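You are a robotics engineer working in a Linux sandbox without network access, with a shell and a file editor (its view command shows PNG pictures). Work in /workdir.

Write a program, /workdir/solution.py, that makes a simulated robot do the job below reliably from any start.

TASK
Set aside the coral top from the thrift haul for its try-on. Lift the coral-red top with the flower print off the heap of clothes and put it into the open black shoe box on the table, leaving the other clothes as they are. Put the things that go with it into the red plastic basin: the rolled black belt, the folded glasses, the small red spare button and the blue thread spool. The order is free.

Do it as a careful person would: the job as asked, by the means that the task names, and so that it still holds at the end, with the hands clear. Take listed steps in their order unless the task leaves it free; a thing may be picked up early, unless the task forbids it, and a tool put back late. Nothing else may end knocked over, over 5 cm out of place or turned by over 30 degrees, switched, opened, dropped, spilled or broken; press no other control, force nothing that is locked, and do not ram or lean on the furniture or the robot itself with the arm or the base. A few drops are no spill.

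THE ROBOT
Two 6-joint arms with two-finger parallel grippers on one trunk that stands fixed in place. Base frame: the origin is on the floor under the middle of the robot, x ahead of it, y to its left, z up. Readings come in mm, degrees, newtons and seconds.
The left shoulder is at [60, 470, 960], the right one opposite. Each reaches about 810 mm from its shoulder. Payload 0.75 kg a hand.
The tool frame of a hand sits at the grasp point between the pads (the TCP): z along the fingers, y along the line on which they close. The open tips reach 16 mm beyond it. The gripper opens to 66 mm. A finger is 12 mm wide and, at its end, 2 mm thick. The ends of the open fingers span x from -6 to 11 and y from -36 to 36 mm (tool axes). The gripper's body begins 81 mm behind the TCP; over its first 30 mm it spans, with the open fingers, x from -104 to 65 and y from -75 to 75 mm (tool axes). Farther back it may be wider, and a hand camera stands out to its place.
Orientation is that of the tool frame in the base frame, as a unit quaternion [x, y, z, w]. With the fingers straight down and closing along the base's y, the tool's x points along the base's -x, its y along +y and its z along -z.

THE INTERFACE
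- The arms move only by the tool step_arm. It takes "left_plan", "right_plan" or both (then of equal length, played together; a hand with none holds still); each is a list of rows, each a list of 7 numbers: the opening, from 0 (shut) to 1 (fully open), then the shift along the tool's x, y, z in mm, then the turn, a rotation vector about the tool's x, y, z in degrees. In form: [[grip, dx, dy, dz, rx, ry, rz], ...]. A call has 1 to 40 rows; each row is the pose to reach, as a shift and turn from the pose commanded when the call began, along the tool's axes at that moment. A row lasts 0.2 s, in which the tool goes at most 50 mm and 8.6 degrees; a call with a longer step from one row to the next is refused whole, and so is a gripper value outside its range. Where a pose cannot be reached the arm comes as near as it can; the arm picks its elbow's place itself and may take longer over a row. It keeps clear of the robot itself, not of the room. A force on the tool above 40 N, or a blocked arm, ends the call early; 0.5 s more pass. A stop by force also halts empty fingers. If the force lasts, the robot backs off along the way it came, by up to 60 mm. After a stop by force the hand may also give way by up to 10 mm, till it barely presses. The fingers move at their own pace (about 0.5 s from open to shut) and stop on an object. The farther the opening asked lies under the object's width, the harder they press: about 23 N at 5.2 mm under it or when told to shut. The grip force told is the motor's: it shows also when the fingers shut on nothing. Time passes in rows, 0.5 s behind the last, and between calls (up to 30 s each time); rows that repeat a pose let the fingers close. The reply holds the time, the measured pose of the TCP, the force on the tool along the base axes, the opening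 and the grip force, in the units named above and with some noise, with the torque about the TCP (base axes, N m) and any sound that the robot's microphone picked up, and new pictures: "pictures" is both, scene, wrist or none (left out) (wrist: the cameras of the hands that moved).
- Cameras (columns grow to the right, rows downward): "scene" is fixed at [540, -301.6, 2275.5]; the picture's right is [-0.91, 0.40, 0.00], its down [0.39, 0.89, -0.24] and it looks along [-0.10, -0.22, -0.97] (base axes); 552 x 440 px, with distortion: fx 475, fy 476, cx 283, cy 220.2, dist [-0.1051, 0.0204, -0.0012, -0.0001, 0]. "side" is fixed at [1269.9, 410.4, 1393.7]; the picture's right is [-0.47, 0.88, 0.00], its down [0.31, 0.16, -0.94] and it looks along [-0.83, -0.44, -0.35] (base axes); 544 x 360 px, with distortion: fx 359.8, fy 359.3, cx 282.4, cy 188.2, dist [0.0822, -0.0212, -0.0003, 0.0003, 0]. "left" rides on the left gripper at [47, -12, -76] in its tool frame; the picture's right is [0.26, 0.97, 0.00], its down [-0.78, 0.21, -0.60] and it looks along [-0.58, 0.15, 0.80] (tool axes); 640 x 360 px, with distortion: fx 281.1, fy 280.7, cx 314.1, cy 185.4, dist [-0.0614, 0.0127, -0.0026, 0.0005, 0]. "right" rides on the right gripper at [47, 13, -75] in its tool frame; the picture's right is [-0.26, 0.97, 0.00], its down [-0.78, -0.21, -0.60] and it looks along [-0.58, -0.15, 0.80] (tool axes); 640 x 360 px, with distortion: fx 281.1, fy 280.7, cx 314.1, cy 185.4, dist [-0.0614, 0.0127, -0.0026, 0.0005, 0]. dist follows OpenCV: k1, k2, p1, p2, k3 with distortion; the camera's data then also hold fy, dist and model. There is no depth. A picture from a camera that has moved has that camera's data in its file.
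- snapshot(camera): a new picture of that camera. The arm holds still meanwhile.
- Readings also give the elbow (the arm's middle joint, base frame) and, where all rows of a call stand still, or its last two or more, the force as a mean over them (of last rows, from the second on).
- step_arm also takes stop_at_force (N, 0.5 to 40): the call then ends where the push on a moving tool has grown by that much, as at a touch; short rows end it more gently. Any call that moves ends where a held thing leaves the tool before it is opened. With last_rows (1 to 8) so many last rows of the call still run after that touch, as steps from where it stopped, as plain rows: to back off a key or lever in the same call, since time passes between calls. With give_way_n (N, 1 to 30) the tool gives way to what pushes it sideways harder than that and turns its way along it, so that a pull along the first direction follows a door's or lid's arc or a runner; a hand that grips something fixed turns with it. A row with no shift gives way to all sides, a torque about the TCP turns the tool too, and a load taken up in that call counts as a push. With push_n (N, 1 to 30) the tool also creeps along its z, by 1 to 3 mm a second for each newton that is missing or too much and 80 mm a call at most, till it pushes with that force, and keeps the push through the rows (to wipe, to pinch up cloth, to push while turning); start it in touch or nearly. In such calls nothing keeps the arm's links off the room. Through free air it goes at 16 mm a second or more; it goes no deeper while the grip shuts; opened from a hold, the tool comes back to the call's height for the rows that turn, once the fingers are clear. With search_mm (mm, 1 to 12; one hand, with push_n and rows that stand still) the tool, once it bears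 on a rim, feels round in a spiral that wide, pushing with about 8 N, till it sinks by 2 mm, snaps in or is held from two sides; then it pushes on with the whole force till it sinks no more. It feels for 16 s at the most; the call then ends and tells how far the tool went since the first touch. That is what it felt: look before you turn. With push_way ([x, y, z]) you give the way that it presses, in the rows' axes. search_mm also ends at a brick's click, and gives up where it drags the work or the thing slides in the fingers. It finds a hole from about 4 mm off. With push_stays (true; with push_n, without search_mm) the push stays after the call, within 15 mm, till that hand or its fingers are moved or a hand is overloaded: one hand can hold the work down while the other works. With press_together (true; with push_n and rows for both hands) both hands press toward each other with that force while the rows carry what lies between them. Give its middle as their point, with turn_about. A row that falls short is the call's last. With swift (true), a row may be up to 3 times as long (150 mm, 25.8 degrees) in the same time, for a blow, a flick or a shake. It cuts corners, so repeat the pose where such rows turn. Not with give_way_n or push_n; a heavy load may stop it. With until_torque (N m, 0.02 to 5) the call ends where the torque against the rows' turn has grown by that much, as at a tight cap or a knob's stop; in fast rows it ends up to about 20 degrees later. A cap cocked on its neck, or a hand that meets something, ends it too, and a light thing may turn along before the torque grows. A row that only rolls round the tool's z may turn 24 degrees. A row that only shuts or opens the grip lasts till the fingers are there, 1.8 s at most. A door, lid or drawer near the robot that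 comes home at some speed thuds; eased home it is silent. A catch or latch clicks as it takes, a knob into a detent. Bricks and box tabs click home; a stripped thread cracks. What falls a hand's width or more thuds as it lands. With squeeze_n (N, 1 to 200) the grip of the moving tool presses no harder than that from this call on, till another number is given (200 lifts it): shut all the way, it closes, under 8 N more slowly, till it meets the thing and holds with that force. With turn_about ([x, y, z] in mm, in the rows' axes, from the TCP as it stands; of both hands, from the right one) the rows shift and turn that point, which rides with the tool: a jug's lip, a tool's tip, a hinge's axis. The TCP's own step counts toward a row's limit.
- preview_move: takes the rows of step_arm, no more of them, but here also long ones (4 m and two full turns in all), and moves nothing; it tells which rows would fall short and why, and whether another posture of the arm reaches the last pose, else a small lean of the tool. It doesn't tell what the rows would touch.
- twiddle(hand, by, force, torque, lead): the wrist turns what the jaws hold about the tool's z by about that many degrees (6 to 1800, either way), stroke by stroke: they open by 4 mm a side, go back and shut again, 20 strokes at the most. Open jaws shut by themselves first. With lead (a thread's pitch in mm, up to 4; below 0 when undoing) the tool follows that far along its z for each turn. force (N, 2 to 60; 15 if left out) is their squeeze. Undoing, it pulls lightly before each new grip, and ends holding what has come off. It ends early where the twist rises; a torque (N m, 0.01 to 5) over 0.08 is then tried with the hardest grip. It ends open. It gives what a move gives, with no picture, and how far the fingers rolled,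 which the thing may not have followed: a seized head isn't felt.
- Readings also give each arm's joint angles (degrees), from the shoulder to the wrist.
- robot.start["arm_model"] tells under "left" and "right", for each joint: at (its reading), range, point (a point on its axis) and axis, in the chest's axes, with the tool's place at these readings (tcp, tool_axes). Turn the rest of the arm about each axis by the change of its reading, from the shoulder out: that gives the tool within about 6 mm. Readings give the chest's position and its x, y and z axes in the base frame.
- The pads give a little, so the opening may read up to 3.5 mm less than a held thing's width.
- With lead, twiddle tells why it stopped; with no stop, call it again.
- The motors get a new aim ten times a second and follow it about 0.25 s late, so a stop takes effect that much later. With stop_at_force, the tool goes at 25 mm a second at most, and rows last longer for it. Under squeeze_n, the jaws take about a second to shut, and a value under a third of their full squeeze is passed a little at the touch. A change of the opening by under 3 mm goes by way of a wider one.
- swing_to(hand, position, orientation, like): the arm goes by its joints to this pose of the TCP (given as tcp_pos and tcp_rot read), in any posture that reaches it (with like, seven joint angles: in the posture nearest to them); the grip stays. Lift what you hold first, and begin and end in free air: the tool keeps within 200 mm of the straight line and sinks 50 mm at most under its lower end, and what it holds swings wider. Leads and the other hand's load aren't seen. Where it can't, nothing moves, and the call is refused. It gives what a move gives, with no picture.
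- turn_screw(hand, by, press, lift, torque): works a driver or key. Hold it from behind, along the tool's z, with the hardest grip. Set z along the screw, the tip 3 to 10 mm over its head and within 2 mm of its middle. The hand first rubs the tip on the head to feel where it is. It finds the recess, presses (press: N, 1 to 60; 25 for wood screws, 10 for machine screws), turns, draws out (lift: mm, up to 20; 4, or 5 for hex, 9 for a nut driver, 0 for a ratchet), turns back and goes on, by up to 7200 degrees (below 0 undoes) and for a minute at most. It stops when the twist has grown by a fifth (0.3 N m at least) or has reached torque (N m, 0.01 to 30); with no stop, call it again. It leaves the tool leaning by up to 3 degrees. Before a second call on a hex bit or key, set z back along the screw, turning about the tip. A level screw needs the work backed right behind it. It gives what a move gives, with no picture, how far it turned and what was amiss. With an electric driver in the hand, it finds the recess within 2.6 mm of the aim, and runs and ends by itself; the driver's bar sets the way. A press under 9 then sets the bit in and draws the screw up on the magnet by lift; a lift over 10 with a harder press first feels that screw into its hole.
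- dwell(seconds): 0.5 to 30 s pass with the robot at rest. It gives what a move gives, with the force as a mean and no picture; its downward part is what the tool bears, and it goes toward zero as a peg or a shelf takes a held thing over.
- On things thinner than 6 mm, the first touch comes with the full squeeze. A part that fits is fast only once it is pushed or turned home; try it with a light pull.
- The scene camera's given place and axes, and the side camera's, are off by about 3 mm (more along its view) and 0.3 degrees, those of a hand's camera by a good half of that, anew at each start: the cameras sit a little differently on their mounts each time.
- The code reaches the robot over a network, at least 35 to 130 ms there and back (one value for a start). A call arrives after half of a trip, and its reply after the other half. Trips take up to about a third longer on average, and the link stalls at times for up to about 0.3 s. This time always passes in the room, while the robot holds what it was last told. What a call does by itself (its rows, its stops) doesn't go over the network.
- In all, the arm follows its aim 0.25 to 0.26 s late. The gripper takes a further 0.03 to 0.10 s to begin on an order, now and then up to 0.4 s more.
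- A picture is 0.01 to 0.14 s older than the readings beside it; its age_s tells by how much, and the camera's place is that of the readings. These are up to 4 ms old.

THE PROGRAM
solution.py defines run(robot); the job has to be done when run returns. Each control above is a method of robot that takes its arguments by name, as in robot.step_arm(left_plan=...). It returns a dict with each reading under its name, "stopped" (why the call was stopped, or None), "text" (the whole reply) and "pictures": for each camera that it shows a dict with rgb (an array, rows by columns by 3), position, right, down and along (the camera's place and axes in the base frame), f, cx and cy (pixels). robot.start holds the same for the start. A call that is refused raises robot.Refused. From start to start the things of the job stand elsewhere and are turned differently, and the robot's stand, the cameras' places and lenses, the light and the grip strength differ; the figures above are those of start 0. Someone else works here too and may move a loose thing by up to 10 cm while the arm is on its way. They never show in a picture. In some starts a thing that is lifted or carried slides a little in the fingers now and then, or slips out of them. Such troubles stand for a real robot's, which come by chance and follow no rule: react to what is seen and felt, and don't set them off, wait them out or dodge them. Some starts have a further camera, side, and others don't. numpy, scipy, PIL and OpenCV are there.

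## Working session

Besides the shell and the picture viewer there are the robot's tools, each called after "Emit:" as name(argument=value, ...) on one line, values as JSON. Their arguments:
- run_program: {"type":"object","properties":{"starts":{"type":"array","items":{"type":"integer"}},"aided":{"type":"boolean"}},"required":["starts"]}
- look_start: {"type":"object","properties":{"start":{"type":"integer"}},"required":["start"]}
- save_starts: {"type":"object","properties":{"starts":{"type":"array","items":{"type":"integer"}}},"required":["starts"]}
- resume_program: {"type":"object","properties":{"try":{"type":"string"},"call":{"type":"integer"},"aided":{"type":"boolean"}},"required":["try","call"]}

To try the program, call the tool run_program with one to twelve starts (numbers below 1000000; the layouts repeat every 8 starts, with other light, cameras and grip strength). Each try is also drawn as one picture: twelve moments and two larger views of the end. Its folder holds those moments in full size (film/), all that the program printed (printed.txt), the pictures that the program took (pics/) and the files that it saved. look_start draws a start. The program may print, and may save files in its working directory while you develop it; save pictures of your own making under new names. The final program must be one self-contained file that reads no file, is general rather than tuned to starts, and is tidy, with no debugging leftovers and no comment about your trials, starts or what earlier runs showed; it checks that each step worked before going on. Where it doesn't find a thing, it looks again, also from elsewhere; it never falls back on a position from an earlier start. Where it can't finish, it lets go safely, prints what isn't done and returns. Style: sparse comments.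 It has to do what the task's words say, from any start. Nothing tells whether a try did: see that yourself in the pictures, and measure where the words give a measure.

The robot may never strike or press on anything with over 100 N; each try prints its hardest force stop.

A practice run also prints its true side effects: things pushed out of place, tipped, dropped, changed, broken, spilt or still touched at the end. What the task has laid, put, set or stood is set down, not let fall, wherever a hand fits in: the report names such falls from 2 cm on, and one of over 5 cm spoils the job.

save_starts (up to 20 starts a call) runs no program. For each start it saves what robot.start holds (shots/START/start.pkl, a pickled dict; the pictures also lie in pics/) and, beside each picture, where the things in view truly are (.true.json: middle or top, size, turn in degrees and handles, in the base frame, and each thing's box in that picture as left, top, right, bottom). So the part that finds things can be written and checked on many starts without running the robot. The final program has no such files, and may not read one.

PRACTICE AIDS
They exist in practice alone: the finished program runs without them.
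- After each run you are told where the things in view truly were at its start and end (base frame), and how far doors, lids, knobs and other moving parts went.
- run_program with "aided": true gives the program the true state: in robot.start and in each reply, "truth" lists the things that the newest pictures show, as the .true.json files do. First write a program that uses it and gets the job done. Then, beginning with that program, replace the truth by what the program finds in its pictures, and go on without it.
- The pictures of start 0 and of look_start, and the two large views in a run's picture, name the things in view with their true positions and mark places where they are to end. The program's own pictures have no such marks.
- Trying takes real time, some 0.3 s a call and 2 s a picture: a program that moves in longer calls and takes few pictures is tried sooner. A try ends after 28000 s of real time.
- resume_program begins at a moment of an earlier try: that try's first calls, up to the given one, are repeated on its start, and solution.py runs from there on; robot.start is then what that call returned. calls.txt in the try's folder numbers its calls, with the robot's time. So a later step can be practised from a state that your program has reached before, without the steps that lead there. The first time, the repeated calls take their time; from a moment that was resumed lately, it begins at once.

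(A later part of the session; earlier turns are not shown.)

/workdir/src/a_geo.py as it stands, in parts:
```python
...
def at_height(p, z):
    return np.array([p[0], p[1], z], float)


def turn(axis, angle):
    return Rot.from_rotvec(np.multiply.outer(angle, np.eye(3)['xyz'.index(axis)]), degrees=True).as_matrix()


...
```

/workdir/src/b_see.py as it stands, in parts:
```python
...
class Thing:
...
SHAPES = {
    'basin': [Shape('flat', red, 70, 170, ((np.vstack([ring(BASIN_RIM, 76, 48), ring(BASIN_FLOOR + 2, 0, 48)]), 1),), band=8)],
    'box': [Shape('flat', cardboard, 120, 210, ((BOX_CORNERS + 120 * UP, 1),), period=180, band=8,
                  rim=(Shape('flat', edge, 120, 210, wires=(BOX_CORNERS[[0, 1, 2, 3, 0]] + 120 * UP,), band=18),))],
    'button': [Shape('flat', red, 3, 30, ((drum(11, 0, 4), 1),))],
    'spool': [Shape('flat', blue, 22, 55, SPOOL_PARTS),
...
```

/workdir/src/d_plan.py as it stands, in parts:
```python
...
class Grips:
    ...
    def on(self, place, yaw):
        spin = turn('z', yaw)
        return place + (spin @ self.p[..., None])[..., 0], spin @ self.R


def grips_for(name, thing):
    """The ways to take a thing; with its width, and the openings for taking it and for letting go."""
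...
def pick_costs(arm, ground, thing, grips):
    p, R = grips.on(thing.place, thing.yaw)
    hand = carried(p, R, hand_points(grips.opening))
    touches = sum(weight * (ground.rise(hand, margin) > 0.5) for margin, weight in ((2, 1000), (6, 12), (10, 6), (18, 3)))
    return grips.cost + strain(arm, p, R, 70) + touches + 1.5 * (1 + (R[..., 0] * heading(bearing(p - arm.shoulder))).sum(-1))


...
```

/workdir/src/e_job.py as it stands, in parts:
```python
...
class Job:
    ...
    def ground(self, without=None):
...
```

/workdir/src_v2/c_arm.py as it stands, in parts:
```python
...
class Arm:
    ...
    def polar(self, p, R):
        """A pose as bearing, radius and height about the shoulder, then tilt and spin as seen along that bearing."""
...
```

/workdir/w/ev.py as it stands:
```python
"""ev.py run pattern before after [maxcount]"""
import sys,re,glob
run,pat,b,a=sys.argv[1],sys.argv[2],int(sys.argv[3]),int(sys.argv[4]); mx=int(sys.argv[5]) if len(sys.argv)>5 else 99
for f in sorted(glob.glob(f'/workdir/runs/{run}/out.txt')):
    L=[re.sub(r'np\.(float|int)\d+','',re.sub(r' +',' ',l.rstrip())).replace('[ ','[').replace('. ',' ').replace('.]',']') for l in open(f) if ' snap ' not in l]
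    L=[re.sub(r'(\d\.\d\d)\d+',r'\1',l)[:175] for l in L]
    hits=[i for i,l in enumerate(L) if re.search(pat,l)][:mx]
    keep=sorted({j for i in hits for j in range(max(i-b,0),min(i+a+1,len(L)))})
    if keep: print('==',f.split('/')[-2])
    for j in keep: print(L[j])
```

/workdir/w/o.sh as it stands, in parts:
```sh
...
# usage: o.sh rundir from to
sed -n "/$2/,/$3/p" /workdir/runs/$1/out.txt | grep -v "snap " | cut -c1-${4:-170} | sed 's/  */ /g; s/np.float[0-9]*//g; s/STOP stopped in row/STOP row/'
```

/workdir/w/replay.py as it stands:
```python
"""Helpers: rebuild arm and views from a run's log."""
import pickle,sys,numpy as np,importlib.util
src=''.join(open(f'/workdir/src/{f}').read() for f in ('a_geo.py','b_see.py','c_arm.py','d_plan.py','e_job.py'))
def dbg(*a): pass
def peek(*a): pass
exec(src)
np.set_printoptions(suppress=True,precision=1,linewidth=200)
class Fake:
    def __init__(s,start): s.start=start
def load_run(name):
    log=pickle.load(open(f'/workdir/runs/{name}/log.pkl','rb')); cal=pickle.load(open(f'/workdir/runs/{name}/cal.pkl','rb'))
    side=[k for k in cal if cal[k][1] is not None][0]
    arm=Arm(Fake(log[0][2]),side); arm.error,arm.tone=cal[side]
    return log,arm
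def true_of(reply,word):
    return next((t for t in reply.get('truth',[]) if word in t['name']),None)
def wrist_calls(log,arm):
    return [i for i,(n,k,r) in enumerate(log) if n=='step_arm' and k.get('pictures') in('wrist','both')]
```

Emit:
run_program(starts=[1,2,4,6,5,7], aided=true)

```text
start 1: the program ran to its end; ended at 305 s after 180 calls; force stops 0; side effects: none; picture: runs/016_start1/film.png
truly, at the start (base frame, mm): rolled belt middle [451.0, 739.0, 779.0], turned 119.0 degrees; red plastic basin middle [630.0, 480.0, 798.0], turned -90.0 degrees; folded glasses middle [400.0, 560.0, 781.0], turned 0.0 degrees; button middle [433.0, 640.0, 762.0], turned 0.0 degrees; thread spool middle [685.0, 719.0, 781.0], turned -166.0 degrees; coral print fleece top middle [494.0, -132.0, 850.0], its own corners (two of the hem, then the upper outer ends) [[592.0, 3.0, 842.0], [608.0, -8.0, 830.0], [591.0, -66.0, 851.0], [577.0, -58.0, 853.0]], the middle of its top edge [580.0, -212.0, 816.0], 33% lying open; shoe box middle [441.0, 332.0, 820.0], turned -91.0 degrees; white sleeveless blouse middle [466.0, -179.0, 778.0], its own corners (two of the hem, then the upper outer ends) [[645.0, 10.0, 761.0], [286.0, -31.0, 719.0], [313.0, -44.0, 784.0], [596.0, -19.0, 771.0]], the middle of its top edge [453.0, -56.0, 789.0], 56% lying open; navy vest top middle [456.0, -160.0, 772.0], its own corners (two of the hem, then the upper outer ends) [[274.0, -237.0, 684.0], [593.0, -330.0, 709.0], [557.0, -329.0, 762.0], [283.0, -231.0, 746.0]], the middle of its top edge [422.0, -262.0, 770.0], 58% lying open; taupe knitted tank middle [514.0, -127.0, 804.0], its own corners (two of the hem, then the upper outer ends) [[403.0, -258.0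, 780.0], [411.0, -269.0, 794.0], [460.0, -238.0, 804.0], [448.0, -227.0, 807.0]], the middle of its top edge [590.0, -209.0, 823.0], 34% lying open; denim shorts middle [484.0, -105.0, 822.0], its own corners (two of the hem, then the upper outer ends) [[339.0, -230.0, 790.0], [334.0, -226.0, 791.0], [432.0, 26.0, 805.0], [434.0, 26.0, 799.0]], the middle of its top edge [596.0, 20.0, 801.0], 51% lying open; yellow halter top middle [386.0, -74.0, 792.0], its own corners [[279.0, -43.0, 631.0], [275.0, -84.0, 631.0], [537.0, -214.0, 821.0], [557.0, 29.0, 844.0]], 99% lying open
truly, at the end (base frame, mm): rolled belt middle [634.0, 450.0, 785.0], turned 22.0 degrees; red plastic basin middle [627.0, 467.0, 798.0], turned -96.0 degrees; folded glasses middle [627.0, 452.0, 823.0], turned 2.0 degrees; button middle [646.0, 428.0, 766.0], turned -108.0 degrees; thread spool middle [652.0, 507.0, 785.0], turned -132.0 degrees; coral print fleece top middle [494.0, -132.0, 850.0], its own corners (two of the hem, then the upper outer ends) [[592.0, 3.0, 842.0], [608.0, -8.0, 830.0], [591.0, -66.0, 851.0], [577.0, -58.0, 853.0]], the middle of its top edge [580.0, -212.0, 816.0], 33% lying open; shoe box middle [439.0, 332.0, 820.0], turned -91.0 degrees; yellow halter top middle [386.0, -74.0, 792.0], its own corners [[279.0, -43.0, 631.0], [275.0, -84.0, 631.0], [537.0, -214.0, 821.0], [557.0, 29.0, 844.0]], 99% lying open; denim shorts middle [484.0, -105.0, 822.0], its own corners (two of the hem, then the upper outer ends) [[339.0, -230.0, 790.0], [334.0, -226.0, 791.0], [432.0, 26.0, 805.0], [434.0, 26.0, 799.0]], the middle of its top edge [596.0, 20.0, 801.0], 51% lying open; light blue jeans middle [423.0, -42.0, 762.0], its own corners (two of the hem, then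 the upper outer ends) [[309.0, -182.0, 627.0], [281.0, -184.0, 640.0], [294.0, -141.0, 768.0], [295.0, -143.0, 774.0]], the middle of its top edge [452.0, -248.0, 767.0], 30% lying open; taupe knitted tank middle [514.0, -127.0, 804.0], its own corners (two of the hem, then the upper outer ends) [[403.0, -258.0, 780.0], [411.0, -269.0, 794.0], [460.0, -238.0, 804.0], [448.0, -227.0, 807.0]], the middle of its top edge [590.0, -209.0, 823.0], 34% lying open; black fleece shorts middle [594.0, 94.0, 795.0], its own corners (two of the hem, then the upper outer ends) [[398.0, 213.0, 762.0], [402.0, 216.0, 770.0], [779.0, 156.0, 798.0], [776.0, 154.0, 773.0]], the middle of its top edge [793.0, -11.0, 802.0], 44% lying open; navy vest top middle [456.0, -160.0, 772.0], its own corners (two of the hem, then the upper outer ends) [[274.0, -237.0, 684.0], [593.0, -330.0, 709.0], [557.0, -329.0, 762.0], [283.0, -231.0, 746.0]], the middle of its top edge [422.0, -262.0, 770.0], 58% lying open; white sleeveless blouse middle [466.0, -179.0, 778.0], its own corners (two of the hem, then the upper outer ends) [[645.0, 10.0, 761.0], [286.0, -31.0, 719.0], [313.0, -44.0, 784.0], [596.0, -19.0, 771.0]], the middle of its top edge [453.0, -56.0, 789.0], 56% lying open

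start 2: the program ran to its end; ended at 538 s after 293 calls; force stops 0; side effects: none; picture: runs/016_start2/film.png
truly, at the start (base frame, mm): rolled belt middle [403.0, 705.0, 779.0], turned -155.0 degrees; red plastic basin middle [580.0, 430.0, 798.0], turned -90.0 degrees; folded glasses middle [350.0, 510.0, 781.0], turned 0.0 degrees; button middle [543.0, 608.0, 762.0], turned -79.0 degrees; thread spool middle [592.0, 606.0, 781.0], turned -99.0 degrees; coral print fleece top middle [444.0, -182.0, 850.0], its own corners (two of the hem, then the upper outer ends) [[542.0, -47.0, 842.0], [558.0, -58.0, 830.0], [541.0, -116.0, 851.0], [527.0, -108.0, 853.0]], the middle of its top edge [530.0, -262.0, 816.0], 33% lying open; shoe box middle [391.0, 282.0, 820.0], turned -91.0 degrees; white sleeveless blouse middle [416.0, -229.0, 778.0], its own corners (two of the hem, then the upper outer ends) [[595.0, -40.0, 761.0], [236.0, -81.0, 719.0], [263.0, -94.0, 784.0], [546.0, -69.0, 771.0]], the middle of its top edge [403.0, -106.0, 789.0], 56% lying open; navy vest top middle [406.0, -210.0, 772.0], its own corners (two of the hem, then the upper outer ends) [[224.0, -287.0, 684.0], [543.0, -380.0, 709.0], [507.0, -379.0, 762.0], [233.0, -281.0, 746.0]], the middle of its top edge [372.0, -312.0, 770.0], 58% lying open; taupe knitted tank middle [464.0, -177.0, 804.0], its own corners (two of the hem, then the upper outer ends) [[353.0, -308.0, 780.0], [361.0, -319.0, 794.0], [410.0, -288.0, 804.0], [398.0, -277.0, 807.0]], the middle of its top edge [540.0, -259.0, 823.0], 34% lying open; denim shorts middle [434.0, -155.0, 822.0], its own corners (two of the hem, then the upper outer ends) [[289.0, -280.0, 790.0], [284.0, -276.0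, 791.0], [382.0, -24.0, 805.0], [384.0, -24.0, 799.0]], the middle of its top edge [546.0, -30.0, 801.0], 51% lying open; yellow halter top middle [336.0, -124.0, 792.0], its own corners [[229.0, -93.0, 631.0], [225.0, -134.0, 631.0], [487.0, -264.0, 821.0], [507.0, -21.0, 844.0]], 99% lying open
truly, at the end (base frame, mm): rolled belt middle [566.0, 445.0, 783.0], turned -149.0 degrees; red plastic basin middle [580.0, 430.0, 798.0], turned -90.0 degrees; folded glasses middle [579.0, 446.0, 822.0], turned -3.0 degrees; button middle [605.0, 397.0, 766.0], turned -150.0 degrees; thread spool middle [568.0, 387.0, 785.0], turned 141.0 degrees; coral print fleece top middle [444.0, -182.0, 850.0], its own corners (two of the hem, then the upper outer ends) [[542.0, -47.0, 842.0], [558.0, -58.0, 830.0], [541.0, -116.0, 851.0], [527.0, -108.0, 853.0]], the middle of its top edge [530.0, -262.0, 816.0], 33% lying open; shoe box middle [391.0, 282.0, 820.0], turned -91.0 degrees; yellow halter top middle [336.0, -124.0, 792.0], its own corners [[229.0, -93.0, 631.0], [225.0, -134.0, 631.0], [487.0, -264.0, 821.0], [507.0, -21.0, 844.0]], 99% lying open; denim shorts middle [434.0, -155.0, 822.0], its own corners (two of the hem, then the upper outer ends) [[289.0, -280.0, 790.0], [284.0, -276.0, 791.0], [382.0, -24.0, 805.0], [384.0, -24.0, 799.0]], the middle of its top edge [546.0, -30.0, 801.0], 51% lying open; light blue jeans middle [373.0, -92.0, 762.0], its own corners (two of the hem, then the upper outer ends) [[259.0, -232.0, 627.0], [231.0, -234.0, 640.0], [244.0, -191.0, 768.0], [245.0, -193.0, 774.0]], the middle of its top edge [402.0, -298.0, 767.0], 30% lying open; black fleece shorts middle [544.0, 44.0, 796.0], its own corners (two of the hem, then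 the upper outer ends) [[348.0, 163.0, 762.0], [352.0, 166.0, 770.0], [729.0, 106.0, 798.0], [726.0, 104.0, 773.0]], the middle of its top edge [743.0, -61.0, 802.0], 43% lying open; taupe knitted tank middle [464.0, -177.0, 804.0], its own corners (two of the hem, then the upper outer ends) [[353.0, -308.0, 780.0], [361.0, -319.0, 794.0], [410.0, -288.0, 804.0], [398.0, -277.0, 807.0]], the middle of its top edge [540.0, -259.0, 823.0], 34% lying open; white sleeveless blouse middle [416.0, -229.0, 778.0], its own corners (two of the hem, then the upper outer ends) [[595.0, -40.0, 761.0], [236.0, -81.0, 719.0], [263.0, -94.0, 784.0], [546.0, -69.0, 771.0]], the middle of its top edge [403.0, -106.0, 789.0], 56% lying open; navy vest top middle [406.0, -210.0, 772.0], its own corners (two of the hem, then the upper outer ends) [[224.0, -287.0, 684.0], [543.0, -380.0, 709.0], [507.0, -379.0, 762.0], [233.0, -281.0, 746.0]], the middle of its top edge [372.0, -312.0, 770.0], 58% lying open
belt: the belt has moved
button: the button is nowhere to be seen
button: the button is nowhere to be seen

start 4: the program ran to its end; ended at 272 s after 152 calls; force stops 0; side effects: none; picture: runs/016_start4/film.png
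truly, at the start (base frame, mm): rolled belt middle [443.0, 727.0, 779.0], turned 94.0 degrees; red plastic basin middle [630.0, 480.0, 798.0], turned -90.0 degrees; folded glasses middle [400.0, 560.0, 781.0], turned 0.0 degrees; button middle [535.0, 629.0, 762.0], turned 142.0 degrees; thread spool middle [641.0, 704.0, 781.0], turned 20.0 degrees; coral print fleece top middle [494.0, -132.0, 850.0], its own corners (two of the hem, then the upper outer ends) [[592.0, 3.0, 842.0], [608.0, -8.0, 830.0], [591.0, -66.0, 851.0], [577.0, -58.0, 853.0]], the middle of its top edge [580.0, -212.0, 816.0], 33% lying open; shoe box middle [441.0, 332.0, 820.0], turned -91.0 degrees; white sleeveless blouse middle [466.0, -179.0, 778.0], its own corners (two of the hem, then the upper outer ends) [[645.0, 10.0, 761.0], [286.0, -31.0, 719.0], [313.0, -44.0, 784.0], [596.0, -19.0, 771.0]], the middle of its top edge [453.0, -56.0, 789.0], 56% lying open; navy vest top middle [456.0, -160.0, 772.0], its own corners (two of the hem, then the upper outer ends) [[274.0, -237.0, 684.0], [593.0, -330.0, 709.0], [557.0, -329.0, 762.0], [283.0, -231.0, 746.0]], the middle of its top edge [422.0, -262.0, 770.0], 58% lying open; taupe knitted tank middle [514.0, -127.0, 804.0], its own corners (two of the hem, then the upper outer ends) [[403.0, -258.0, 780.0], [411.0, -269.0, 794.0], [460.0, -238.0, 804.0], [448.0, -227.0, 807.0]], the middle of its top edge [590.0, -209.0, 823.0], 34% lying open; denim shorts middle [484.0, -105.0, 822.0], its own corners (two of the hem, then the upper outer ends) [[339.0, -230.0, 790.0], [334.0, -226.0, 791.0], [432.0, 26.0, 805.0], [434.0, 26.0, 799.0]], the middle of its top edge [596.0, 20.0, 801.0], 51% lying open; yellow halter top middle [386.0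, -74.0, 792.0], its own corners [[279.0, -43.0, 631.0], [275.0, -84.0, 631.0], [537.0, -214.0, 821.0], [557.0, 29.0, 844.0]], 99% lying open
truly, at the end (base frame, mm): rolled belt middle [647.0, 464.0, 785.0], turned 36.0 degrees; red plastic basin middle [631.0, 479.0, 798.0], turned -90.0 degrees; folded glasses middle [636.0, 465.0, 824.0], turned -140.0 degrees; button middle [650.0, 446.0, 766.0], turned -107.0 degrees; thread spool middle [642.0, 522.0, 785.0], turned 80.0 degrees; coral print fleece top middle [494.0, -132.0, 850.0], its own corners (two of the hem, then the upper outer ends) [[592.0, 3.0, 842.0], [608.0, -8.0, 830.0], [591.0, -66.0, 851.0], [577.0, -58.0, 853.0]], the middle of its top edge [580.0, -212.0, 816.0], 33% lying open; shoe box middle [441.0, 332.0, 820.0], turned -91.0 degrees; yellow halter top middle [386.0, -74.0, 792.0], its own corners [[279.0, -43.0, 631.0], [275.0, -84.0, 631.0], [537.0, -214.0, 821.0], [557.0, 29.0, 844.0]], 99% lying open; denim shorts middle [484.0, -105.0, 822.0], its own corners (two of the hem, then the upper outer ends) [[339.0, -230.0, 790.0], [334.0, -226.0, 791.0], [432.0, 26.0, 805.0], [434.0, 26.0, 799.0]], the middle of its top edge [596.0, 20.0, 801.0], 51% lying open; light blue jeans middle [423.0, -42.0, 762.0], its own corners (two of the hem, then the upper outer ends) [[309.0, -182.0, 627.0], [281.0, -184.0, 640.0], [294.0, -141.0, 768.0], [295.0, -143.0, 774.0]], the middle of its top edge [452.0, -248.0, 767.0], 30% lying open; taupe knitted tank middle [514.0, -127.0, 804.0], its own corners (two of the hem, then the upper outer ends) [[403.0, -258.0, 780.0], [411.0, -269.0, 794.0], [460.0, -238.0, 804.0], [448.0, -227.0, 807.0]], the middle of its top edge [590.0, -209.0, 823.0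], 34% lying open; black fleece shorts middle [594.0, 94.0, 796.0], its own corners (two of the hem, then the upper outer ends) [[398.0, 213.0, 762.0], [402.0, 216.0, 770.0], [779.0, 156.0, 798.0], [776.0, 154.0, 773.0]], the middle of its top edge [793.0, -11.0, 802.0], 43% lying open; navy vest top middle [456.0, -160.0, 772.0], its own corners (two of the hem, then the upper outer ends) [[274.0, -237.0, 684.0], [593.0, -330.0, 709.0], [557.0, -329.0, 762.0], [283.0, -231.0, 746.0]], the middle of its top edge [422.0, -262.0, 770.0], 58% lying open; white sleeveless blouse middle [466.0, -179.0, 778.0], its own corners (two of the hem, then the upper outer ends) [[645.0, 10.0, 761.0], [286.0, -31.0, 719.0], [313.0, -44.0, 784.0], [596.0, -19.0, 771.0]], the middle of its top edge [453.0, -56.0, 789.0], 56% lying open
glasses: the glasses has moved

start 6: the program ran to its end; ended at 238 s after 140 calls; force stops 0; side effects: none; picture: runs/016_start6/film.png
truly, at the start (base frame, mm): rolled belt middle [498.0, 774.0, 779.0], turned -178.0 degrees; red plastic basin middle [630.0, 480.0, 798.0], turned -90.0 degrees; folded glasses middle [392.0, 561.0, 781.0], turned -2.0 degrees; button middle [584.0, 600.0, 762.0], turned 169.0 degrees; thread spool middle [594.0, 744.0, 781.0], turned 68.0 degrees; coral print fleece top middle [494.0, -132.0, 850.0], its own corners (two of the hem, then the upper outer ends) [[592.0, 3.0, 842.0], [608.0, -8.0, 830.0], [591.0, -66.0, 851.0], [577.0, -58.0, 853.0]], the middle of its top edge [580.0, -212.0, 816.0], 33% lying open; shoe box middle [441.0, 332.0, 820.0], turned -91.0 degrees; white sleeveless blouse middle [466.0, -179.0, 778.0], its own corners (two of the hem, then the upper outer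 ends) [[645.0, 10.0, 761.0], [286.0, -31.0, 719.0], [313.0, -44.0, 784.0], [596.0, -19.0, 771.0]], the middle of its top edge [453.0, -56.0, 789.0], 56% lying open; navy vest top middle [456.0, -160.0, 772.0], its own corners (two of the hem, then the upper outer ends) [[274.0, -237.0, 684.0], [593.0, -330.0, 709.0], [557.0, -329.0, 762.0], [283.0, -231.0, 746.0]], the middle of its top edge [422.0, -262.0, 770.0], 58% lying open; taupe knitted tank middle [514.0, -127.0, 804.0], its own corners (two of the hem, then the upper outer ends) [[403.0, -258.0, 780.0], [411.0, -269.0, 794.0], [460.0, -238.0, 804.0], [448.0, -227.0, 807.0]], the middle of its top edge [590.0, -209.0, 823.0], 34% lying open; denim shorts middle [484.0, -105.0, 822.0], its own corners (two of the hem, then the upper outer ends) [[339.0, -230.0, 790.0], [334.0, -226.0, 791.0], [432.0, 26.0, 805.0], [434.0, 26.0, 799.0]], the middle of its top edge [596.0, 20.0, 801.0], 51% lying open; yellow halter top middle [386.0, -74.0, 792.0], its own corners [[279.0, -43.0, 631.0], [275.0, -84.0, 631.0], [537.0, -214.0, 821.0], [557.0, 29.0, 844.0]], 99% lying open
truly, at the end (base frame, mm): rolled belt middle [645.0, 465.0, 785.0], turned 35.0 degrees; red plastic basin middle [630.0, 480.0, 798.0], turned -90.0 degrees; folded glasses middle [636.0, 453.0, 838.0], turned 12.0 degrees; button middle [654.0, 449.0, 766.0], turned -161.0 degrees; thread spool middle [615.0, 525.0, 785.0], turned 168.0 degrees; coral print fleece top middle [494.0, -132.0, 850.0], its own corners (two of the hem, then the upper outer ends) [[592.0, 3.0, 842.0], [608.0, -8.0, 830.0], [591.0, -66.0, 851.0], [577.0, -58.0, 853.0]], the middle of its top edge [580.0, -212.0, 816.0], 33% lying open; shoe box middle [441.0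, 332.0, 820.0], turned -91.0 degrees; yellow halter top middle [386.0, -74.0, 792.0], its own corners [[279.0, -43.0, 631.0], [275.0, -84.0, 631.0], [537.0, -214.0, 821.0], [557.0, 29.0, 844.0]], 99% lying open; denim shorts middle [484.0, -105.0, 822.0], its own corners (two of the hem, then the upper outer ends) [[339.0, -230.0, 790.0], [334.0, -226.0, 791.0], [432.0, 26.0, 805.0], [434.0, 26.0, 799.0]], the middle of its top edge [596.0, 20.0, 801.0], 51% lying open; light blue jeans middle [423.0, -42.0, 762.0], its own corners (two of the hem, then the upper outer ends) [[309.0, -182.0, 627.0], [281.0, -184.0, 640.0], [294.0, -141.0, 768.0], [295.0, -143.0, 774.0]], the middle of its top edge [452.0, -248.0, 767.0], 30% lying open; black fleece shorts middle [594.0, 94.0, 796.0], its own corners (two of the hem, then the upper outer ends) [[398.0, 213.0, 762.0], [402.0, 216.0, 770.0], [779.0, 156.0, 798.0], [776.0, 154.0, 773.0]], the middle of its top edge [793.0, -11.0, 802.0], 43% lying open; taupe knitted tank middle [514.0, -127.0, 804.0], its own corners (two of the hem, then the upper outer ends) [[403.0, -258.0, 780.0], [411.0, -269.0, 794.0], [460.0, -238.0, 804.0], [448.0, -227.0, 807.0]], the middle of its top edge [590.0, -209.0, 823.0], 34% lying open; navy vest top middle [456.0, -160.0, 772.0], its own corners (two of the hem, then the upper outer ends) [[274.0, -237.0, 684.0], [593.0, -330.0, 709.0], [557.0, -329.0, 762.0], [283.0, -231.0, 746.0]], the middle of its top edge [422.0, -262.0, 770.0], 58% lying open; white sleeveless blouse middle [466.0, -179.0, 778.0], its own corners (two of the hem, then the upper outer ends) [[645.0, 10.0, 761.0], [286.0, -31.0, 719.0], [313.0, -44.0, 784.0], [596.0, -19.0, 771.0]], the middle of its top edge [453.0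, -56.0, 789.0], 56% lying open

start 5: the program ran to its end; ended at 247 s after 139 calls; force stops 0; side effects: none; picture: runs/016_start5/film.png
truly, at the start (base frame, mm): rolled belt middle [670.0, -415.0, 779.0], turned -133.0 degrees; red plastic basin middle [573.0, -743.0, 798.0], turned -135.0 degrees; folded glasses middle [463.0, -460.0, 781.0], turned -148.0 degrees; button middle [523.0, -615.0, 762.0], turned -93.0 degrees; thread spool middle [640.0, -568.0, 781.0], turned 60.0 degrees; coral print fleece top middle [44.0, -1079.0, 850.0], its own corners (two of the hem, then the upper outer ends) [[209.0, -1053.0, 842.0], [213.0, -1072.0, 830.0], [159.0, -1101.0, 851.0], [155.0, -1085.0, 853.0]], the middle of its top edge [48.0, -1196.0, 816.0], 33% lying open; shoe box middle [335.0, -714.0, 820.0], turned -136.0 degrees
truly, at the end (base frame, mm): rolled belt middle [551.0, -748.0, 784.0], turned 117.0 degrees; red plastic basin middle [572.0, -742.0, 798.0], turned -135.0 degrees; folded glasses middle [562.0, -763.0, 824.0], turned 151.0 degrees; thread spool middle [584.0, -704.0, 785.0], turned 141.0 degrees; coral print fleece top middle [44.0, -1079.0, 850.0], its own corners (two of the hem, then the upper outer ends) [[209.0, -1053.0, 842.0], [213.0, -1072.0, 830.0], [159.0, -1101.0, 851.0], [155.0, -1085.0, 853.0]], the middle of its top edge [48.0, -1196.0, 816.0], 33% lying open; shoe box middle [335.0, -714.0, 820.0], turned -136.0 degrees; yellow halter top middle [8.0, -962.0, 792.0], its own corners [[-45.0, -864.0, 631.0], [-77.0, -890.0, 631.0], [17.0, -1167.0, 821.0], [202.0, -1009.0, 844.0]], 99% lying open; denim shorts middle [56.0, -1053.0, 822.0], its own corners (two of the hem, then the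 upper outer ends) [[-135.0, -1038.0, 790.0], [-136.0, -1032.0, 791.0], [112.0, -924.0, 805.0], [113.0, -925.0, 799.0]], the middle of its top edge [223.0, -1043.0, 801.0], 51% lying open; light blue jeans middle [57.0, -966.0, 762.0], its own corners (two of the hem, then the upper outer ends) [[-122.0, -983.0, 627.0], [-144.0, -965.0, 640.0], [-104.0, -944.0, 768.0], [-104.0, -946.0, 774.0]], the middle of its top edge [-67.0, -1131.0, 767.0], 30% lying open; taupe knitted tank middle [62.0, -1090.0, 804.0], its own corners (two of the hem, then the upper outer ends) [[-110.0, -1104.0, 780.0], [-112.0, -1117.0, 794.0], [-55.0, -1129.0, 804.0], [-56.0, -1114.0, 807.0]], the middle of its top edge [57.0, -1201.0, 823.0], 34% lying open; navy vest top middle [-2.0, -1072.0, 772.0], its own corners (two of the hem, then the upper outer ends) [[-186.0, -997.0, 684.0], [-26.0, -1289.0, 709.0], [-51.0, -1263.0, 762.0], [-175.0, -1000.0, 746.0]], the middle of its top edge [-99.0, -1120.0, 770.0], 58% lying open; black fleece shorts middle [275.0, -990.0, 796.0], its own corners (two of the hem, then the upper outer ends) [[220.0, -767.0, 762.0], [225.0, -768.0, 770.0], [449.0, -1077.0, 798.0], [445.0, -1076.0, 773.0]], the middle of its top edge [341.0, -1204.0, 802.0], 43% lying open; white sleeveless blouse middle [-9.0, -1093.0, 778.0], its own corners (two of the hem, then the upper outer ends) [[251.0, -1085.0, 761.0], [-31.0, -861.0, 719.0], [-22.0, -888.0, 784.0], [197.0, -1071.0, 771.0]], the middle of its top edge [69.0, -996.0, 789.0], 56% lying open

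start 7: the program ran to its end; ended at 305 s after 162 calls; force stops 0; side effects: none; picture: runs/016_start7/film.png
truly, at the start (base frame, mm): rolled belt middle [582.0, -432.0, 779.0], turned -24.0 degrees; red plastic basin middle [573.0, -743.0, 798.0], turned -135.0 degrees; folded glasses middle [460.0, -530.0, 781.0], turned 136.0 degrees; button middle [656.0, -637.0, 762.0], turned 33.0 degrees; thread spool middle [664.0, -520.0, 781.0], turned 166.0 degrees; coral print fleece top middle [44.0, -1079.0, 850.0], its own corners (two of the hem, then the upper outer ends) [[209.0, -1053.0, 842.0], [213.0, -1072.0, 830.0], [159.0, -1101.0, 851.0], [155.0, -1085.0, 853.0]], the middle of its top edge [48.0, -1196.0, 816.0], 33% lying open; shoe box middle [335.0, -714.0, 820.0], turned -136.0 degrees
truly, at the end (base frame, mm): rolled belt middle [594.0, -737.0, 783.0], turned -77.0 degrees; red plastic basin middle [576.0, -739.0, 798.0], turned -137.0 degrees; folded glasses middle [482.0, -582.0, 781.0], turned 133.0 degrees; button middle [575.0, -781.0, 766.0], turned 11.0 degrees; thread spool middle [536.0, -762.0, 785.0], turned 26.0 degrees; coral print fleece top middle [44.0, -1079.0, 850.0], its own corners (two of the hem, then the upper outer ends) [[209.0, -1053.0, 842.0], [213.0, -1072.0, 830.0], [159.0, -1101.0, 851.0], [155.0, -1085.0, 853.0]], the middle of its top edge [48.0, -1196.0, 816.0], 33% lying open; shoe box middle [335.0, -714.0, 820.0], turned -136.0 degrees; yellow halter top middle [8.0, -962.0, 792.0], its own corners [[-45.0, -864.0, 631.0], [-77.0, -890.0, 631.0], [17.0, -1167.0, 821.0], [202.0, -1009.0, 844.0]], 99% lying open; denim shorts middle [56.0, -1053.0, 822.0], its own corners (two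 of the hem, then the upper outer ends) [[-135.0, -1038.0, 790.0], [-136.0, -1032.0, 791.0], [112.0, -924.0, 805.0], [113.0, -925.0, 799.0]], the middle of its top edge [223.0, -1043.0, 801.0], 51% lying open; light blue jeans middle [57.0, -966.0, 762.0], its own corners (two of the hem, then the upper outer ends) [[-122.0, -983.0, 627.0], [-144.0, -965.0, 640.0], [-104.0, -944.0, 768.0], [-104.0, -946.0, 774.0]], the middle of its top edge [-67.0, -1131.0, 767.0], 30% lying open; taupe knitted tank middle [62.0, -1090.0, 804.0], its own corners (two of the hem, then the upper outer ends) [[-110.0, -1104.0, 780.0], [-112.0, -1117.0, 794.0], [-55.0, -1129.0, 804.0], [-56.0, -1114.0, 807.0]], the middle of its top edge [57.0, -1201.0, 823.0], 34% lying open; navy vest top middle [-2.0, -1072.0, 772.0], its own corners (two of the hem, then the upper outer ends) [[-186.0, -997.0, 684.0], [-26.0, -1289.0, 709.0], [-51.0, -1263.0, 762.0], [-175.0, -1000.0, 746.0]], the middle of its top edge [-99.0, -1120.0, 770.0], 58% lying open; white sleeveless blouse middle [-9.0, -1093.0, 778.0], its own corners (two of the hem, then the upper outer ends) [[251.0, -1085.0, 761.0], [-31.0, -861.0, 719.0], [-22.0, -888.0, 784.0], [197.0, -1071.0, 771.0]], the middle of its top edge [69.0, -996.0, 789.0], 56% lying open; black fleece shorts middle [275.0, -990.0, 796.0], its own corners (two of the hem, then the upper outer ends) [[220.0, -767.0, 762.0], [225.0, -768.0, 770.0], [449.0, -1077.0, 798.0], [445.0, -1076.0, 773.0]], the middle of its top edge [341.0, -1204.0, 802.0], 43% lying open
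glasses: the glasses is not in the fingers
glasses: stopped in row 5 (right hand): the held thing left the tool; the commanded pose is now the measured one
glasses: the hand has no way to the glasses
```

```bash
cd /workdir; for s in 1 2 4 6 5 7; do echo == $s; grep -h 'PEEK \(down\|left\)\|^release' runs/016_start$s/out.txt | sed 's/ \+/ /g; s/np.float[0-9]*//g; s/\(\.[0-9]\)[0-9]\+/\1/g; s/ z\[[^]]*\]//g' | paste - - - | sed 's/PEEK //g; s/\t/|/g' | cut -c1-230; done
```

```text
== 1
release [0.4 0.5 0.7] 0.0 [650.5 444.4 769.7]| down button:[654, 442, 772] y-102.0 t1 basin:[630, 480, 798] y-90.0 t0| left button:[653, 442, 766] y-102.0 t0 basin:[630, 480, 798] y-90.0 t0
release [0.4 0.3 0.1] 0.0 [626.5 454.4 765. ]| down belt:[639, 461, 785] y28.0 t1 basin:[630, 479, 798] y-90.0 t0| left belt:[639, 462, 785] y28.0 t3 basin:[630, 479, 798] y-90.0 t0
release [0. 0.3 0.9] 0.0 [650.5 516.4 765. ]| down spool:[651, 521, 789] y-126.0 t4 basin:[630, 479, 798] y-90.0 t0| left spool:[651, 521, 785] y-126.0 t0 basin:[630, 479, 798] y-90.0 t0
release [ 0.7 0.4 -0.2] 0.0 [627.2 454.4 803. ]| down glasses:[627, 450, 824] y2.0 t0 basin:[627, 467, 798] y-96.0 t0| left glasses:[627, 452, 823] y2.0 t2 basin:[627, 467, 798] y-96.0 t0
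== 2
release [ 1.4 -0.2 1.3] 0.0 [604.8 397.3 765. ]| down button:[605, 397, 768] y-150.0 t2 basin:[580, 430, 798] y-90.0 t0| left button:[605, 397, 766] y-150.0 t0 basin:[580, 430, 798] y-90.0 t0
release [-1.9 -1.2 -1.3] 0.0 [582.5 451.2 765. ]| down belt:[566, 445, 784] y-151.0 t2 basin:[580, 430, 798] y-90.0 t0| left belt:[566, 445, 783] y-149.0 t1 basin:[580, 430, 798] y-90.0 t0
release [-0. 0.1 -0.1] 0.0 [568.8 385.3 765. ]| down spool:[569, 387, 786] y141.0 t1 basin:[580, 430, 798] y-90.0 t0| left spool:[568, 387, 785] y141.0 t0 basin:[580, 430, 798] y-90.0 t0
release [ 0.1 -0.9 0.9] 0.0 [580.9 450.3 803. ]| down glasses:[578, 446, 825] y0.0 t0 basin:[580, 430, 798] y-90.0 t0| left glasses:[579, 446, 822] y-3.0 t1 basin:[580, 430, 798] y-90.0 t0
== 4
release [-0.5 0.7 1.2] 0.0 [651.5 446.4 765. ]| down button:[650, 447, 768] y-107.0 t1 basin:[630, 480, 798] y-90.0 t0| left button:[650, 447, 766] y-107.0 t0 basin:[630, 480, 798] y-90.0 t0
release [0.6 0.9 1. ] 0.0 [631.6 456.8 765. ]| down belt:[646, 465, 785] y39.0 t1 basin:[630, 480, 798] y-90.0 t0| left belt:[647, 464, 785] y36.0 t3 basin:[631, 479, 798] y-90.0 t0
release [-1. -0.1 -0.7] 0.0 [643.5 522.4 765. ]| down spool:[643, 522, 786] y80.0 t0 basin:[631, 479, 798] y-90.0 t0| left spool:[642, 522, 785] y80.0 t0 basin:[631, 479, 798] y-90.0 t0
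release [1.5 0.4 9.8] 9.7 [632.3 457.9 803. ]| down glasses:[633, 459, 835] y-142.0 t22 basin:[631, 479, 798] y-90.0 t0| left glasses:[636, 465, 824] y-140.0 t5 basin:[631, 479, 798] y-90.0 t0
== 6
release [2.2 1.7 1.2] 0.0 [652.3 448.9 765. ]| down button:[655, 449, 767] y-161.0 t1 basin:[630, 480, 798] y-90.0 t0| left button:[654, 449, 766] y-161.0 t0 basin:[630, 480, 798] y-90.0 t0
release [2.2 0.7 4.2] 4.1 [628.8 458.9 765. ]| down belt:[647, 466, 785] y35.0 t4 basin:[630, 480, 798] y-90.0 t0| left belt:[646, 465, 785] y35.0 t3 basin:[630, 480, 798] y-90.0 t0
release [-2.1 1.4 -1.4] 0.0 [616.3 524.9 765. ]| down spool:[615, 525, 786] y168.0 t1 basin:[630, 480, 798] y-90.0 t0| left spool:[615, 525, 785] y168.0 t0 basin:[630, 480, 798] y-90.0 t0
release [ 2.7 -0.3 15.3] 15.3 [631. 459.5 807.2]| down glasses:[634, 452, 838] y15.0 t15 basin:[630, 480, 798] y-90.0 t0| left glasses:[636, 453, 838] y12.0 t18 basin:[630, 480, 798] y-90.0 t0
== 5
release [-0.1 0.7 1.2] 0.0 [ 574.3 -783.7 765. ]| down button:[573, -784, 769] y-66.0 t2 basin:[573, -743, 798] y-135.0 t0| left button:[573, -784, 766] y-66.0 t0 basin:[573, -743, 798] y-135.0 t0
release [ 1.4 -1.6 4.5] 4.4 [ 564. -763.1 765. ]| down belt:[551, -750, 787] y116.0 t7 basin:[573, -743, 798] y-135.0 t0| left belt:[551, -748, 784] y117.0 t2 basin:[572, -742, 798] y-135.0 t0
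release [ 0.3 -0. 0.4] 0.0 [ 586.3 -699.7 765. ]| down spool:[584, -704, 786] y141.0 t1 basin:[572, -742, 798] y-135.0 t0| left spool:[584, -704, 785] y141.0 t0 basin:[572, -742, 798] y-135.0 t0
release [-0.1 1.3 0.1] 0.0 [ 565. -764.3 807.5]| down glasses:[563, -762, 834] y151.0 t12 basin:[572, -742, 798] y-135.0 t0| left glasses:[562, -763, 824] y151.0 t2 basin:[572, -742, 798] y-135.0 t0
== 7
release [ 1.3 -0.1 1.7] 0.0 [ 580. -783.1 765. ]| down button:[575, -783, 768] y13.0 t0 basin:[573, -743, 798] y-135.0 t0| left button:[574, -783, 766] y12.0 t0 basin:[573, -742, 798] y-135.0 t0
release [0.1 0.4 0.3] 0.0 [ 590.5 -723.8 765. ]| down belt:[593, -741, 783] y-74.0 t0 basin:[573, -742, 798] y-135.0 t0| left belt:[594, -737, 783] y-77.0 t1 basin:[576, -739, 798] y-137.0 t0
release [-0.7 0.4 -0.8] 0.0 [ 540. -763.1 765. ]| down spool:[536, -763, 786] y26.0 t1 basin:[576, -739, 798] y-137.0 t0| left spool:[536, -762, 785] y26.0 t0 basin:[576, -739, 798] y-137.0 t0
```

```bash
cd /workdir && python3 w/ev.py '016_start7' 'choose glasses|^glasses|PEEK.*glasses|^inspect glasses' 0 0 | cut -c1-150; python3 w/ev.py '016_start*' '^spot' 0 0 | grep -v None | cut -c1-90 | awk '/==/{print; n=0; next} {n++; if(n>4) print}'; python3 w/ev.py '016_start*' '^touch' 0 5 1 | grep 'n1 \|touch' | sed 's/miss=.*g=/g=/' | paste - - - | cut -c1-150
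```

```text
== 016_start7
inspect glasses [466.2 -529.9 760 ] 136.5 flat 0.51 1.93
choose glasses pick 9.42 [-8.4 413.2 791.8 -17.5 6.4 -35.9] total 47.79 release [10.4 20.7 43 ] [-25.3 589.2 834.8 -17.5 -6.5 4.5]
 PEEK before grip glasses:[483, -585, 780] y135.0 t0 z[760.0, 801.0]
 PEEK gripped glasses:[487, -584, 780] y134.0 t0 z[760.0, 801.0]
 PEEK lifted glasses:[488, -578, 781] y133.0 t0 z[760.0, 801.0]
glasses: the glasses is not in the fingers
inspect glasses [495.5 -579.4 760 ] 133.5 flat 0.51 1.95
choose glasses pick 17.03 [-14 452.5 794.9 -21.9 14 -32.5] total 56.87 release [10.4 20.7 43 ] [-25.1 589.1 837.9 -25.1 -6.8 15.1]
 PEEK before grip glasses:[488, -578, 781] y133.0 t0 z[760.0, 801.0]
 PEEK gripped glasses:[485, -581, 781] y132.0 t0 z[760.0, 801.0]
glasses: stopped in row 5 (right hand): the held thing left the tool; the commanded pose is now the measured one
inspect glasses [488.9 -582.8 760 ] 133.5 flat 0.52 1.91
glasses: the hand has no way to the glasses
== 016_start1
== 016_start2
spot button (array([663.9, 448.1, 760 ]), 0, 'flat', (0.42), (1.0))
spot button (array([682.9, 463.9, 760 ]), 0, 'flat', (0.38), (2.0))
spot button (array([682.6, 464.2, 760 ]), 0, 'flat', (0.39), (2.0))
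spot button (array([682.7, 464.2, 760 ]), 0, 'flat', (0.40), (2.0))
spot button (array([682.4, 464.4, 760 ]), 0, 'flat', (0.39), (2.0))
spot button (array([682.4, 464.4, 760 ]), 0, 'flat', (0.39), (2.0))
spot button (array([683.5, 464.1, 760 ]), 0, 'flat', (0.38), (2.0))
spot button (array([681.4, 464.3, 760 ]), 0, 'flat', (0.39), (2.0))
== 016_start4
== 016_start5
== 016_start6
== 016_start7
spot glasses (array([494.7, -578.9, 760 ]), (133.5), 'flat', (0.43), (3.51))
spot glasses (array([489.1, -583.2, 760 ]), (133.5), 'flat', (0.40), (3.53))
touch [-0.1 -0.5 -4.7]	 #26 n1 t69 p=434,642,773 g=21.2/6	 #27 n1 t70 p=434,642,773 g=21.2/6
touch [2.2 -0.1 3.1]	 #24 n1 t55 p=548,608,780 g=21.3/5	 #25 n1 t56 p=548,608,780 g=21.3/4
touch [1.1 0.7 1.1]	 #24 n1 t57 p=535,632,777 g=21.1/4	 #25 n1 t58 p=535,632,777 g=20.9/6
touch [2.1 -0.6 3 ]	 #24 n1 t73 p=527,-616,781 g=21.5/4	 #25 n1 t74 p=528,-616,781 g=21.1/6
touch [1.3 0.3 0.3]	 #24 n1 t67 p=583,604,777 g=21.8/4	 #25 n1 t68 p=583,604,777 g=21.2/6
touch [0.8 -0.1 2.6]	 #24 n1 t65 p=663,-636,781 g=21.3/4	 #25 n1 t66 p=663,-636,781 g=21.3/7
```

```bash
cd /workdir && for s in 1 6; do awk '/^choose glasses/{f=1} f' runs/016_start$s/out.txt | grep -v ' snap ' | sed 's/ \+/ /g; s/np.float[0-9]*//g; s/\(\.[0-9]\)[0-9]\+/\1/g' | awk '/^choose/{print} /gripped/{g=1} g' | head -19 | cut -c1-140; done; ls runs/016_start6/pics | grep png | tail -12 | tr '\n' ' '
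```

```text
choose glasses pick 5.4 [ 14.8 354.1 791.2 -17.3 5.1 -16.3] total 43.4 release [ 0.7 -22. 43. ] [ -1.4 569.9 834.2 -18. -0.4 1.4]
 PEEK gripped glasses:[398, 551, 781] y1.0 t0 z[760.0, 801.0]
 #146 n6 t245 p=400,560,833 miss=-2.4,-0.6,-2.0 lag=-5,-4,-11 F=-2,-2,-9 g=39.4/10 
 PEEK lifted glasses:[395, 551, 823] y0.0 t0 z[802.0, 844.0]
 #148 n23 t250 p=630,455,890 miss=0.3,-1.4,-1.3 lag=0,0,-0 F=13,1,6 g=39.4/10 
basin still [-4.2 5. 0. ] 0.4 0.5
 #151 n16 t254 p=424,536,993 miss=0.2,-2.1,2.8 lag=2,-2,-6 F=17,2,4 g=39.4/10 
 #152 n7 t256 p=426,421,991 miss=-0.3,1.7,0.6 lag=-2,1,0 F=-14,4,-7 g=39.4/10 
basin anew [-0.9 -0.6 0. ] 0.4 1.1
 #154 n12 t259 p=629,454,888 miss=-0.4,-2.0,-2.5 lag=-0,-2,-1 F=13,0,5 g=39.4/9 
basin still [-3.6 5. 0. ] 0.4 0.5
 #157 n16 t264 p=422,538,992 miss=-0.5,-0.2,2.3 lag=2,-1,-7 F=17,3,4 g=39.4/10 
 #158 n7 t266 p=426,420,990 miss=-0.2,1.6,-0.3 lag=-2,1,-1 F=-14,3,-6 g=39.4/10 
basin anew [-1. -0.6 0. ] 0.4 1.1
 #160 n12 t269 p=630,454,890 miss=0.1,-2.6,-0.8 lag=0,-2,0 F=13,0,6 g=39.4/10 
 #161 n3 t270 p=631,455,865 miss=1.6,-0.8,3.1 lag=1,-3,4 F=11,1,6 g=39.4/10 
 #162 n3 t271 p=631,458,856 miss=1.3,1.4,1.6 lag=2,-2,5 F=9,1,5 g=39.4/10 
 #163 n3 t272 p=629,459,842 miss=-0.2,3.1,-2.7 lag=1,1,2 F=4,1,4 g=39.4/10 SLOW 19 
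 #164 n3 t274 p=630,457,838 miss=0.7,1.3,3.8 lag=2,4,6 F=8,3,8 g=39.4/10 
choose glasses pick 5.4 [ 15.4 347.1 791.2 -17.2 5.2 -16.9] total 47.6 release [ 2.8 -21.4 47.2] [ -0.8 573.3 838.4 -17.7 -3.4 10.8]
 PEEK gripped glasses:[392, 557, 781] y-2.0 t0 z[760.0, 801.0]
 #115 n6 t194 p=391,560,828 miss=-4.6,-2.1,-7.6 lag=-8,-4,-16 F=-0,2,-10 g=39.4/12 
 PEEK lifted glasses:[387, 555, 818] y-2.0 t1 z[796.0, 840.0]
 #117 n22 t199 p=632,461,884 miss=-1.3,-1.0,-7.1 lag=-2,0,-9 F=-0,2,2 g=39.4/12 
basin still [0.5 2.8 0. ] 0.5 0.4
 #120 n4 t200 p=633,461,867 miss=-0.6,-1.4,4.3 lag=-1,-1,0 F=4,0,7 g=39.4/11 
 #121 n3 t202 p=634,462,857 miss=0.3,-0.4,-0.6 lag=-1,-2,-0 F=1,-0,6 g=39.4/12 
 #122 n3 t203 p=636,462,854 miss=2.5,-0.4,6.4 lag=3,-2,8 F=11,1,13 g=39.4/12 
 #123 n2 t204 p=636,462,854 miss=2.7,-0.3,5.8 lag=4,-3,12 F=-18,-1,11 g=39.4/12 
release [ 2.7 -0.3 15.3] 15.3 [631. 459.5 807.2]
 PEEK down glasses:[634, 452, 838] y15.0 t15 z[800.0, 876.0] basin:[630, 480, 798] y-90.0 t0 z[760.0, 836.0]
 #125 n1 t205 p=636,462,854 miss= lag=4,-3,12 F=-5,-1,-1 g=62.3/0 left hand out of reach, approached as far as the arm can: row 1 (row 1: th
 PEEK opened glasses:[636, 453, 838] y12.0 t18 z[796.0, 880.0]
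 #127 n10 t208 p=627,463,918 miss=-9.1,1.3,-11.0 lag=-9,-2,-34 F=2,-2,-8 g=62.3/0 
 PEEK left glasses:[636, 453, 838] y12.0 t18 z[796.0, 880.0] basin:[630, 480, 798] y-90.0 t0 z[760.0, 836.0]
 #129 n7 t210 p=620,465,977 miss=-7.5,1.7,16.6 lag=-9,0,-34 F=3,0,-8 g=66.1/0 
 #130 n0 t211 p=613,464,969 miss= lag= F=20,2,2 g=66.1/0 
 #131 n11 t214 p=437,479,1026 miss=-2.4,-0.6,-4.1 lag=2,0,-14 F=18,2,3 g=66.1/0 
146_left.png 148_left.png 150_left.png 155_left.png 156_left.png 157_left.png 158_left.png 159_left.png 161_left.png 162_left.png 163_left.png 164_scene.png 
```

```bash
cd /workdir && grep -h '^box\|^basin (\|^basin \[' runs/016_start7/out.txt | cut -c1-150; cat > w/t_gl.py <<'E'
import sys; sys.path.insert(0,'/workdir/w')
from replay import *
log,arm=load_run('016_start7')
job=Job(Fake(log[0][2])); job.arm=arm
job.basin=Thing(SHAPES['basin'][0],np.array([579.7,-743,760.])); job.box=Thing(SHAPES['box'][0],np.array([344,-720,760.]),46.5)
for pl,yaw in (([466,-530],136.5),([495.5,-579.4],133.5),([488.9,-582.8],133.5),([480,-570],133.5),([470,-560],133.5)):
    th=Thing(SHAPES['glasses'][0],at_height(pl,760),yaw)
    g=grips_for('glasses',th); c=pick_costs(arm,job.ground(),th,g); i=c.argmin()
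    print(pl,'wall',((th.place-job.box.place)@turn('z',job.box.yaw))[0]-155.5,round(c[i],1),arm.polar(*g[i].on(th.place,th.yaw)))
E
python3 w/t_gl.py; python3 w/ev.py '016_start7' 'choose glasses' 0 9 1 | cut -c1-120
```

```text
basin [ 567.4 -745.   760. ] 0.64879894 [ 580.  -743.1  760. ] 0.47152027 3.6166623
box [ 343.5 -718.   760. ] 45.0 0.42388156
[466, -530] wall 66.30038872697267 8.1 [ -8.3 413.9 794.9 -21.3  15.  -35.2]
[495.5, -579.4] wall 50.7733547819314 17.0 [-14.  452.5 794.9 -21.9  14.  -32.5]
[488.9, -582.8] wall 43.76394172091085 1021.2 [-14.9 445.5 785.    0.   -0.  -31.6]
[480, -570] wall 46.922377946193706 29.0 [-13.3 435.2 794.9 -21.8  14.2 -33.2]
[470, -560] wall 47.292575899379045 29.1 [-12.3 423.2 794.9 -21.5  14.6 -34.2]
== 016_start7
choose glasses pick 9.42 [-8.4 413.2 791.8 -17.5 6.4 -35.9] total 47.79 release [10.4 20.7 43 ] [-25.3 589.2 834.8 -17.5
 #114 n17 t202 p=468,-528,841 miss=-1.0,1.5,-0.2 lag=0,2,3 F=1,0,6 g=66.0/0
check [-1 -3.9 0 ] 0.64 0.76
 #115 n3 t204 p=470,-529,831 miss=1.7,1.8,-0.1 lag=1,4,3 F=1,1,6 g=66.0/0
 #116 n3 t205 p=469,-532,821 miss=0.4,-0.8,-0.7 lag=1,2,2 F=-4,1,6 g=66.0/0
 #117 n3 t206 p=469,-531,811 miss=0.5,-0.1,0.3 lag=1,2,2 F=3,0,6 g=66.0/0
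 #118 n3 t207 p=469,-532,802 miss=0.1,-0.7,0.7 lag=1,1,3 F=-3,0,6 g=66.0/0
 #119 n3 t208 p=470,-532,797 miss=1.2,-1.1,5.2 lag=2,0,9 F=4,2,18 g=66.0/0
 #120 n2 t209 p=470,-532,797 miss=1.6,-1.2,4.9 lag=4,-2,14 F=4,1,24 g=66.0/1
 #121 n2 t210 p=470,-532,797 miss=1.7,-0.9,5.0 lag=6,-3,18 F=-16,-1,25 g=66.0/1
```

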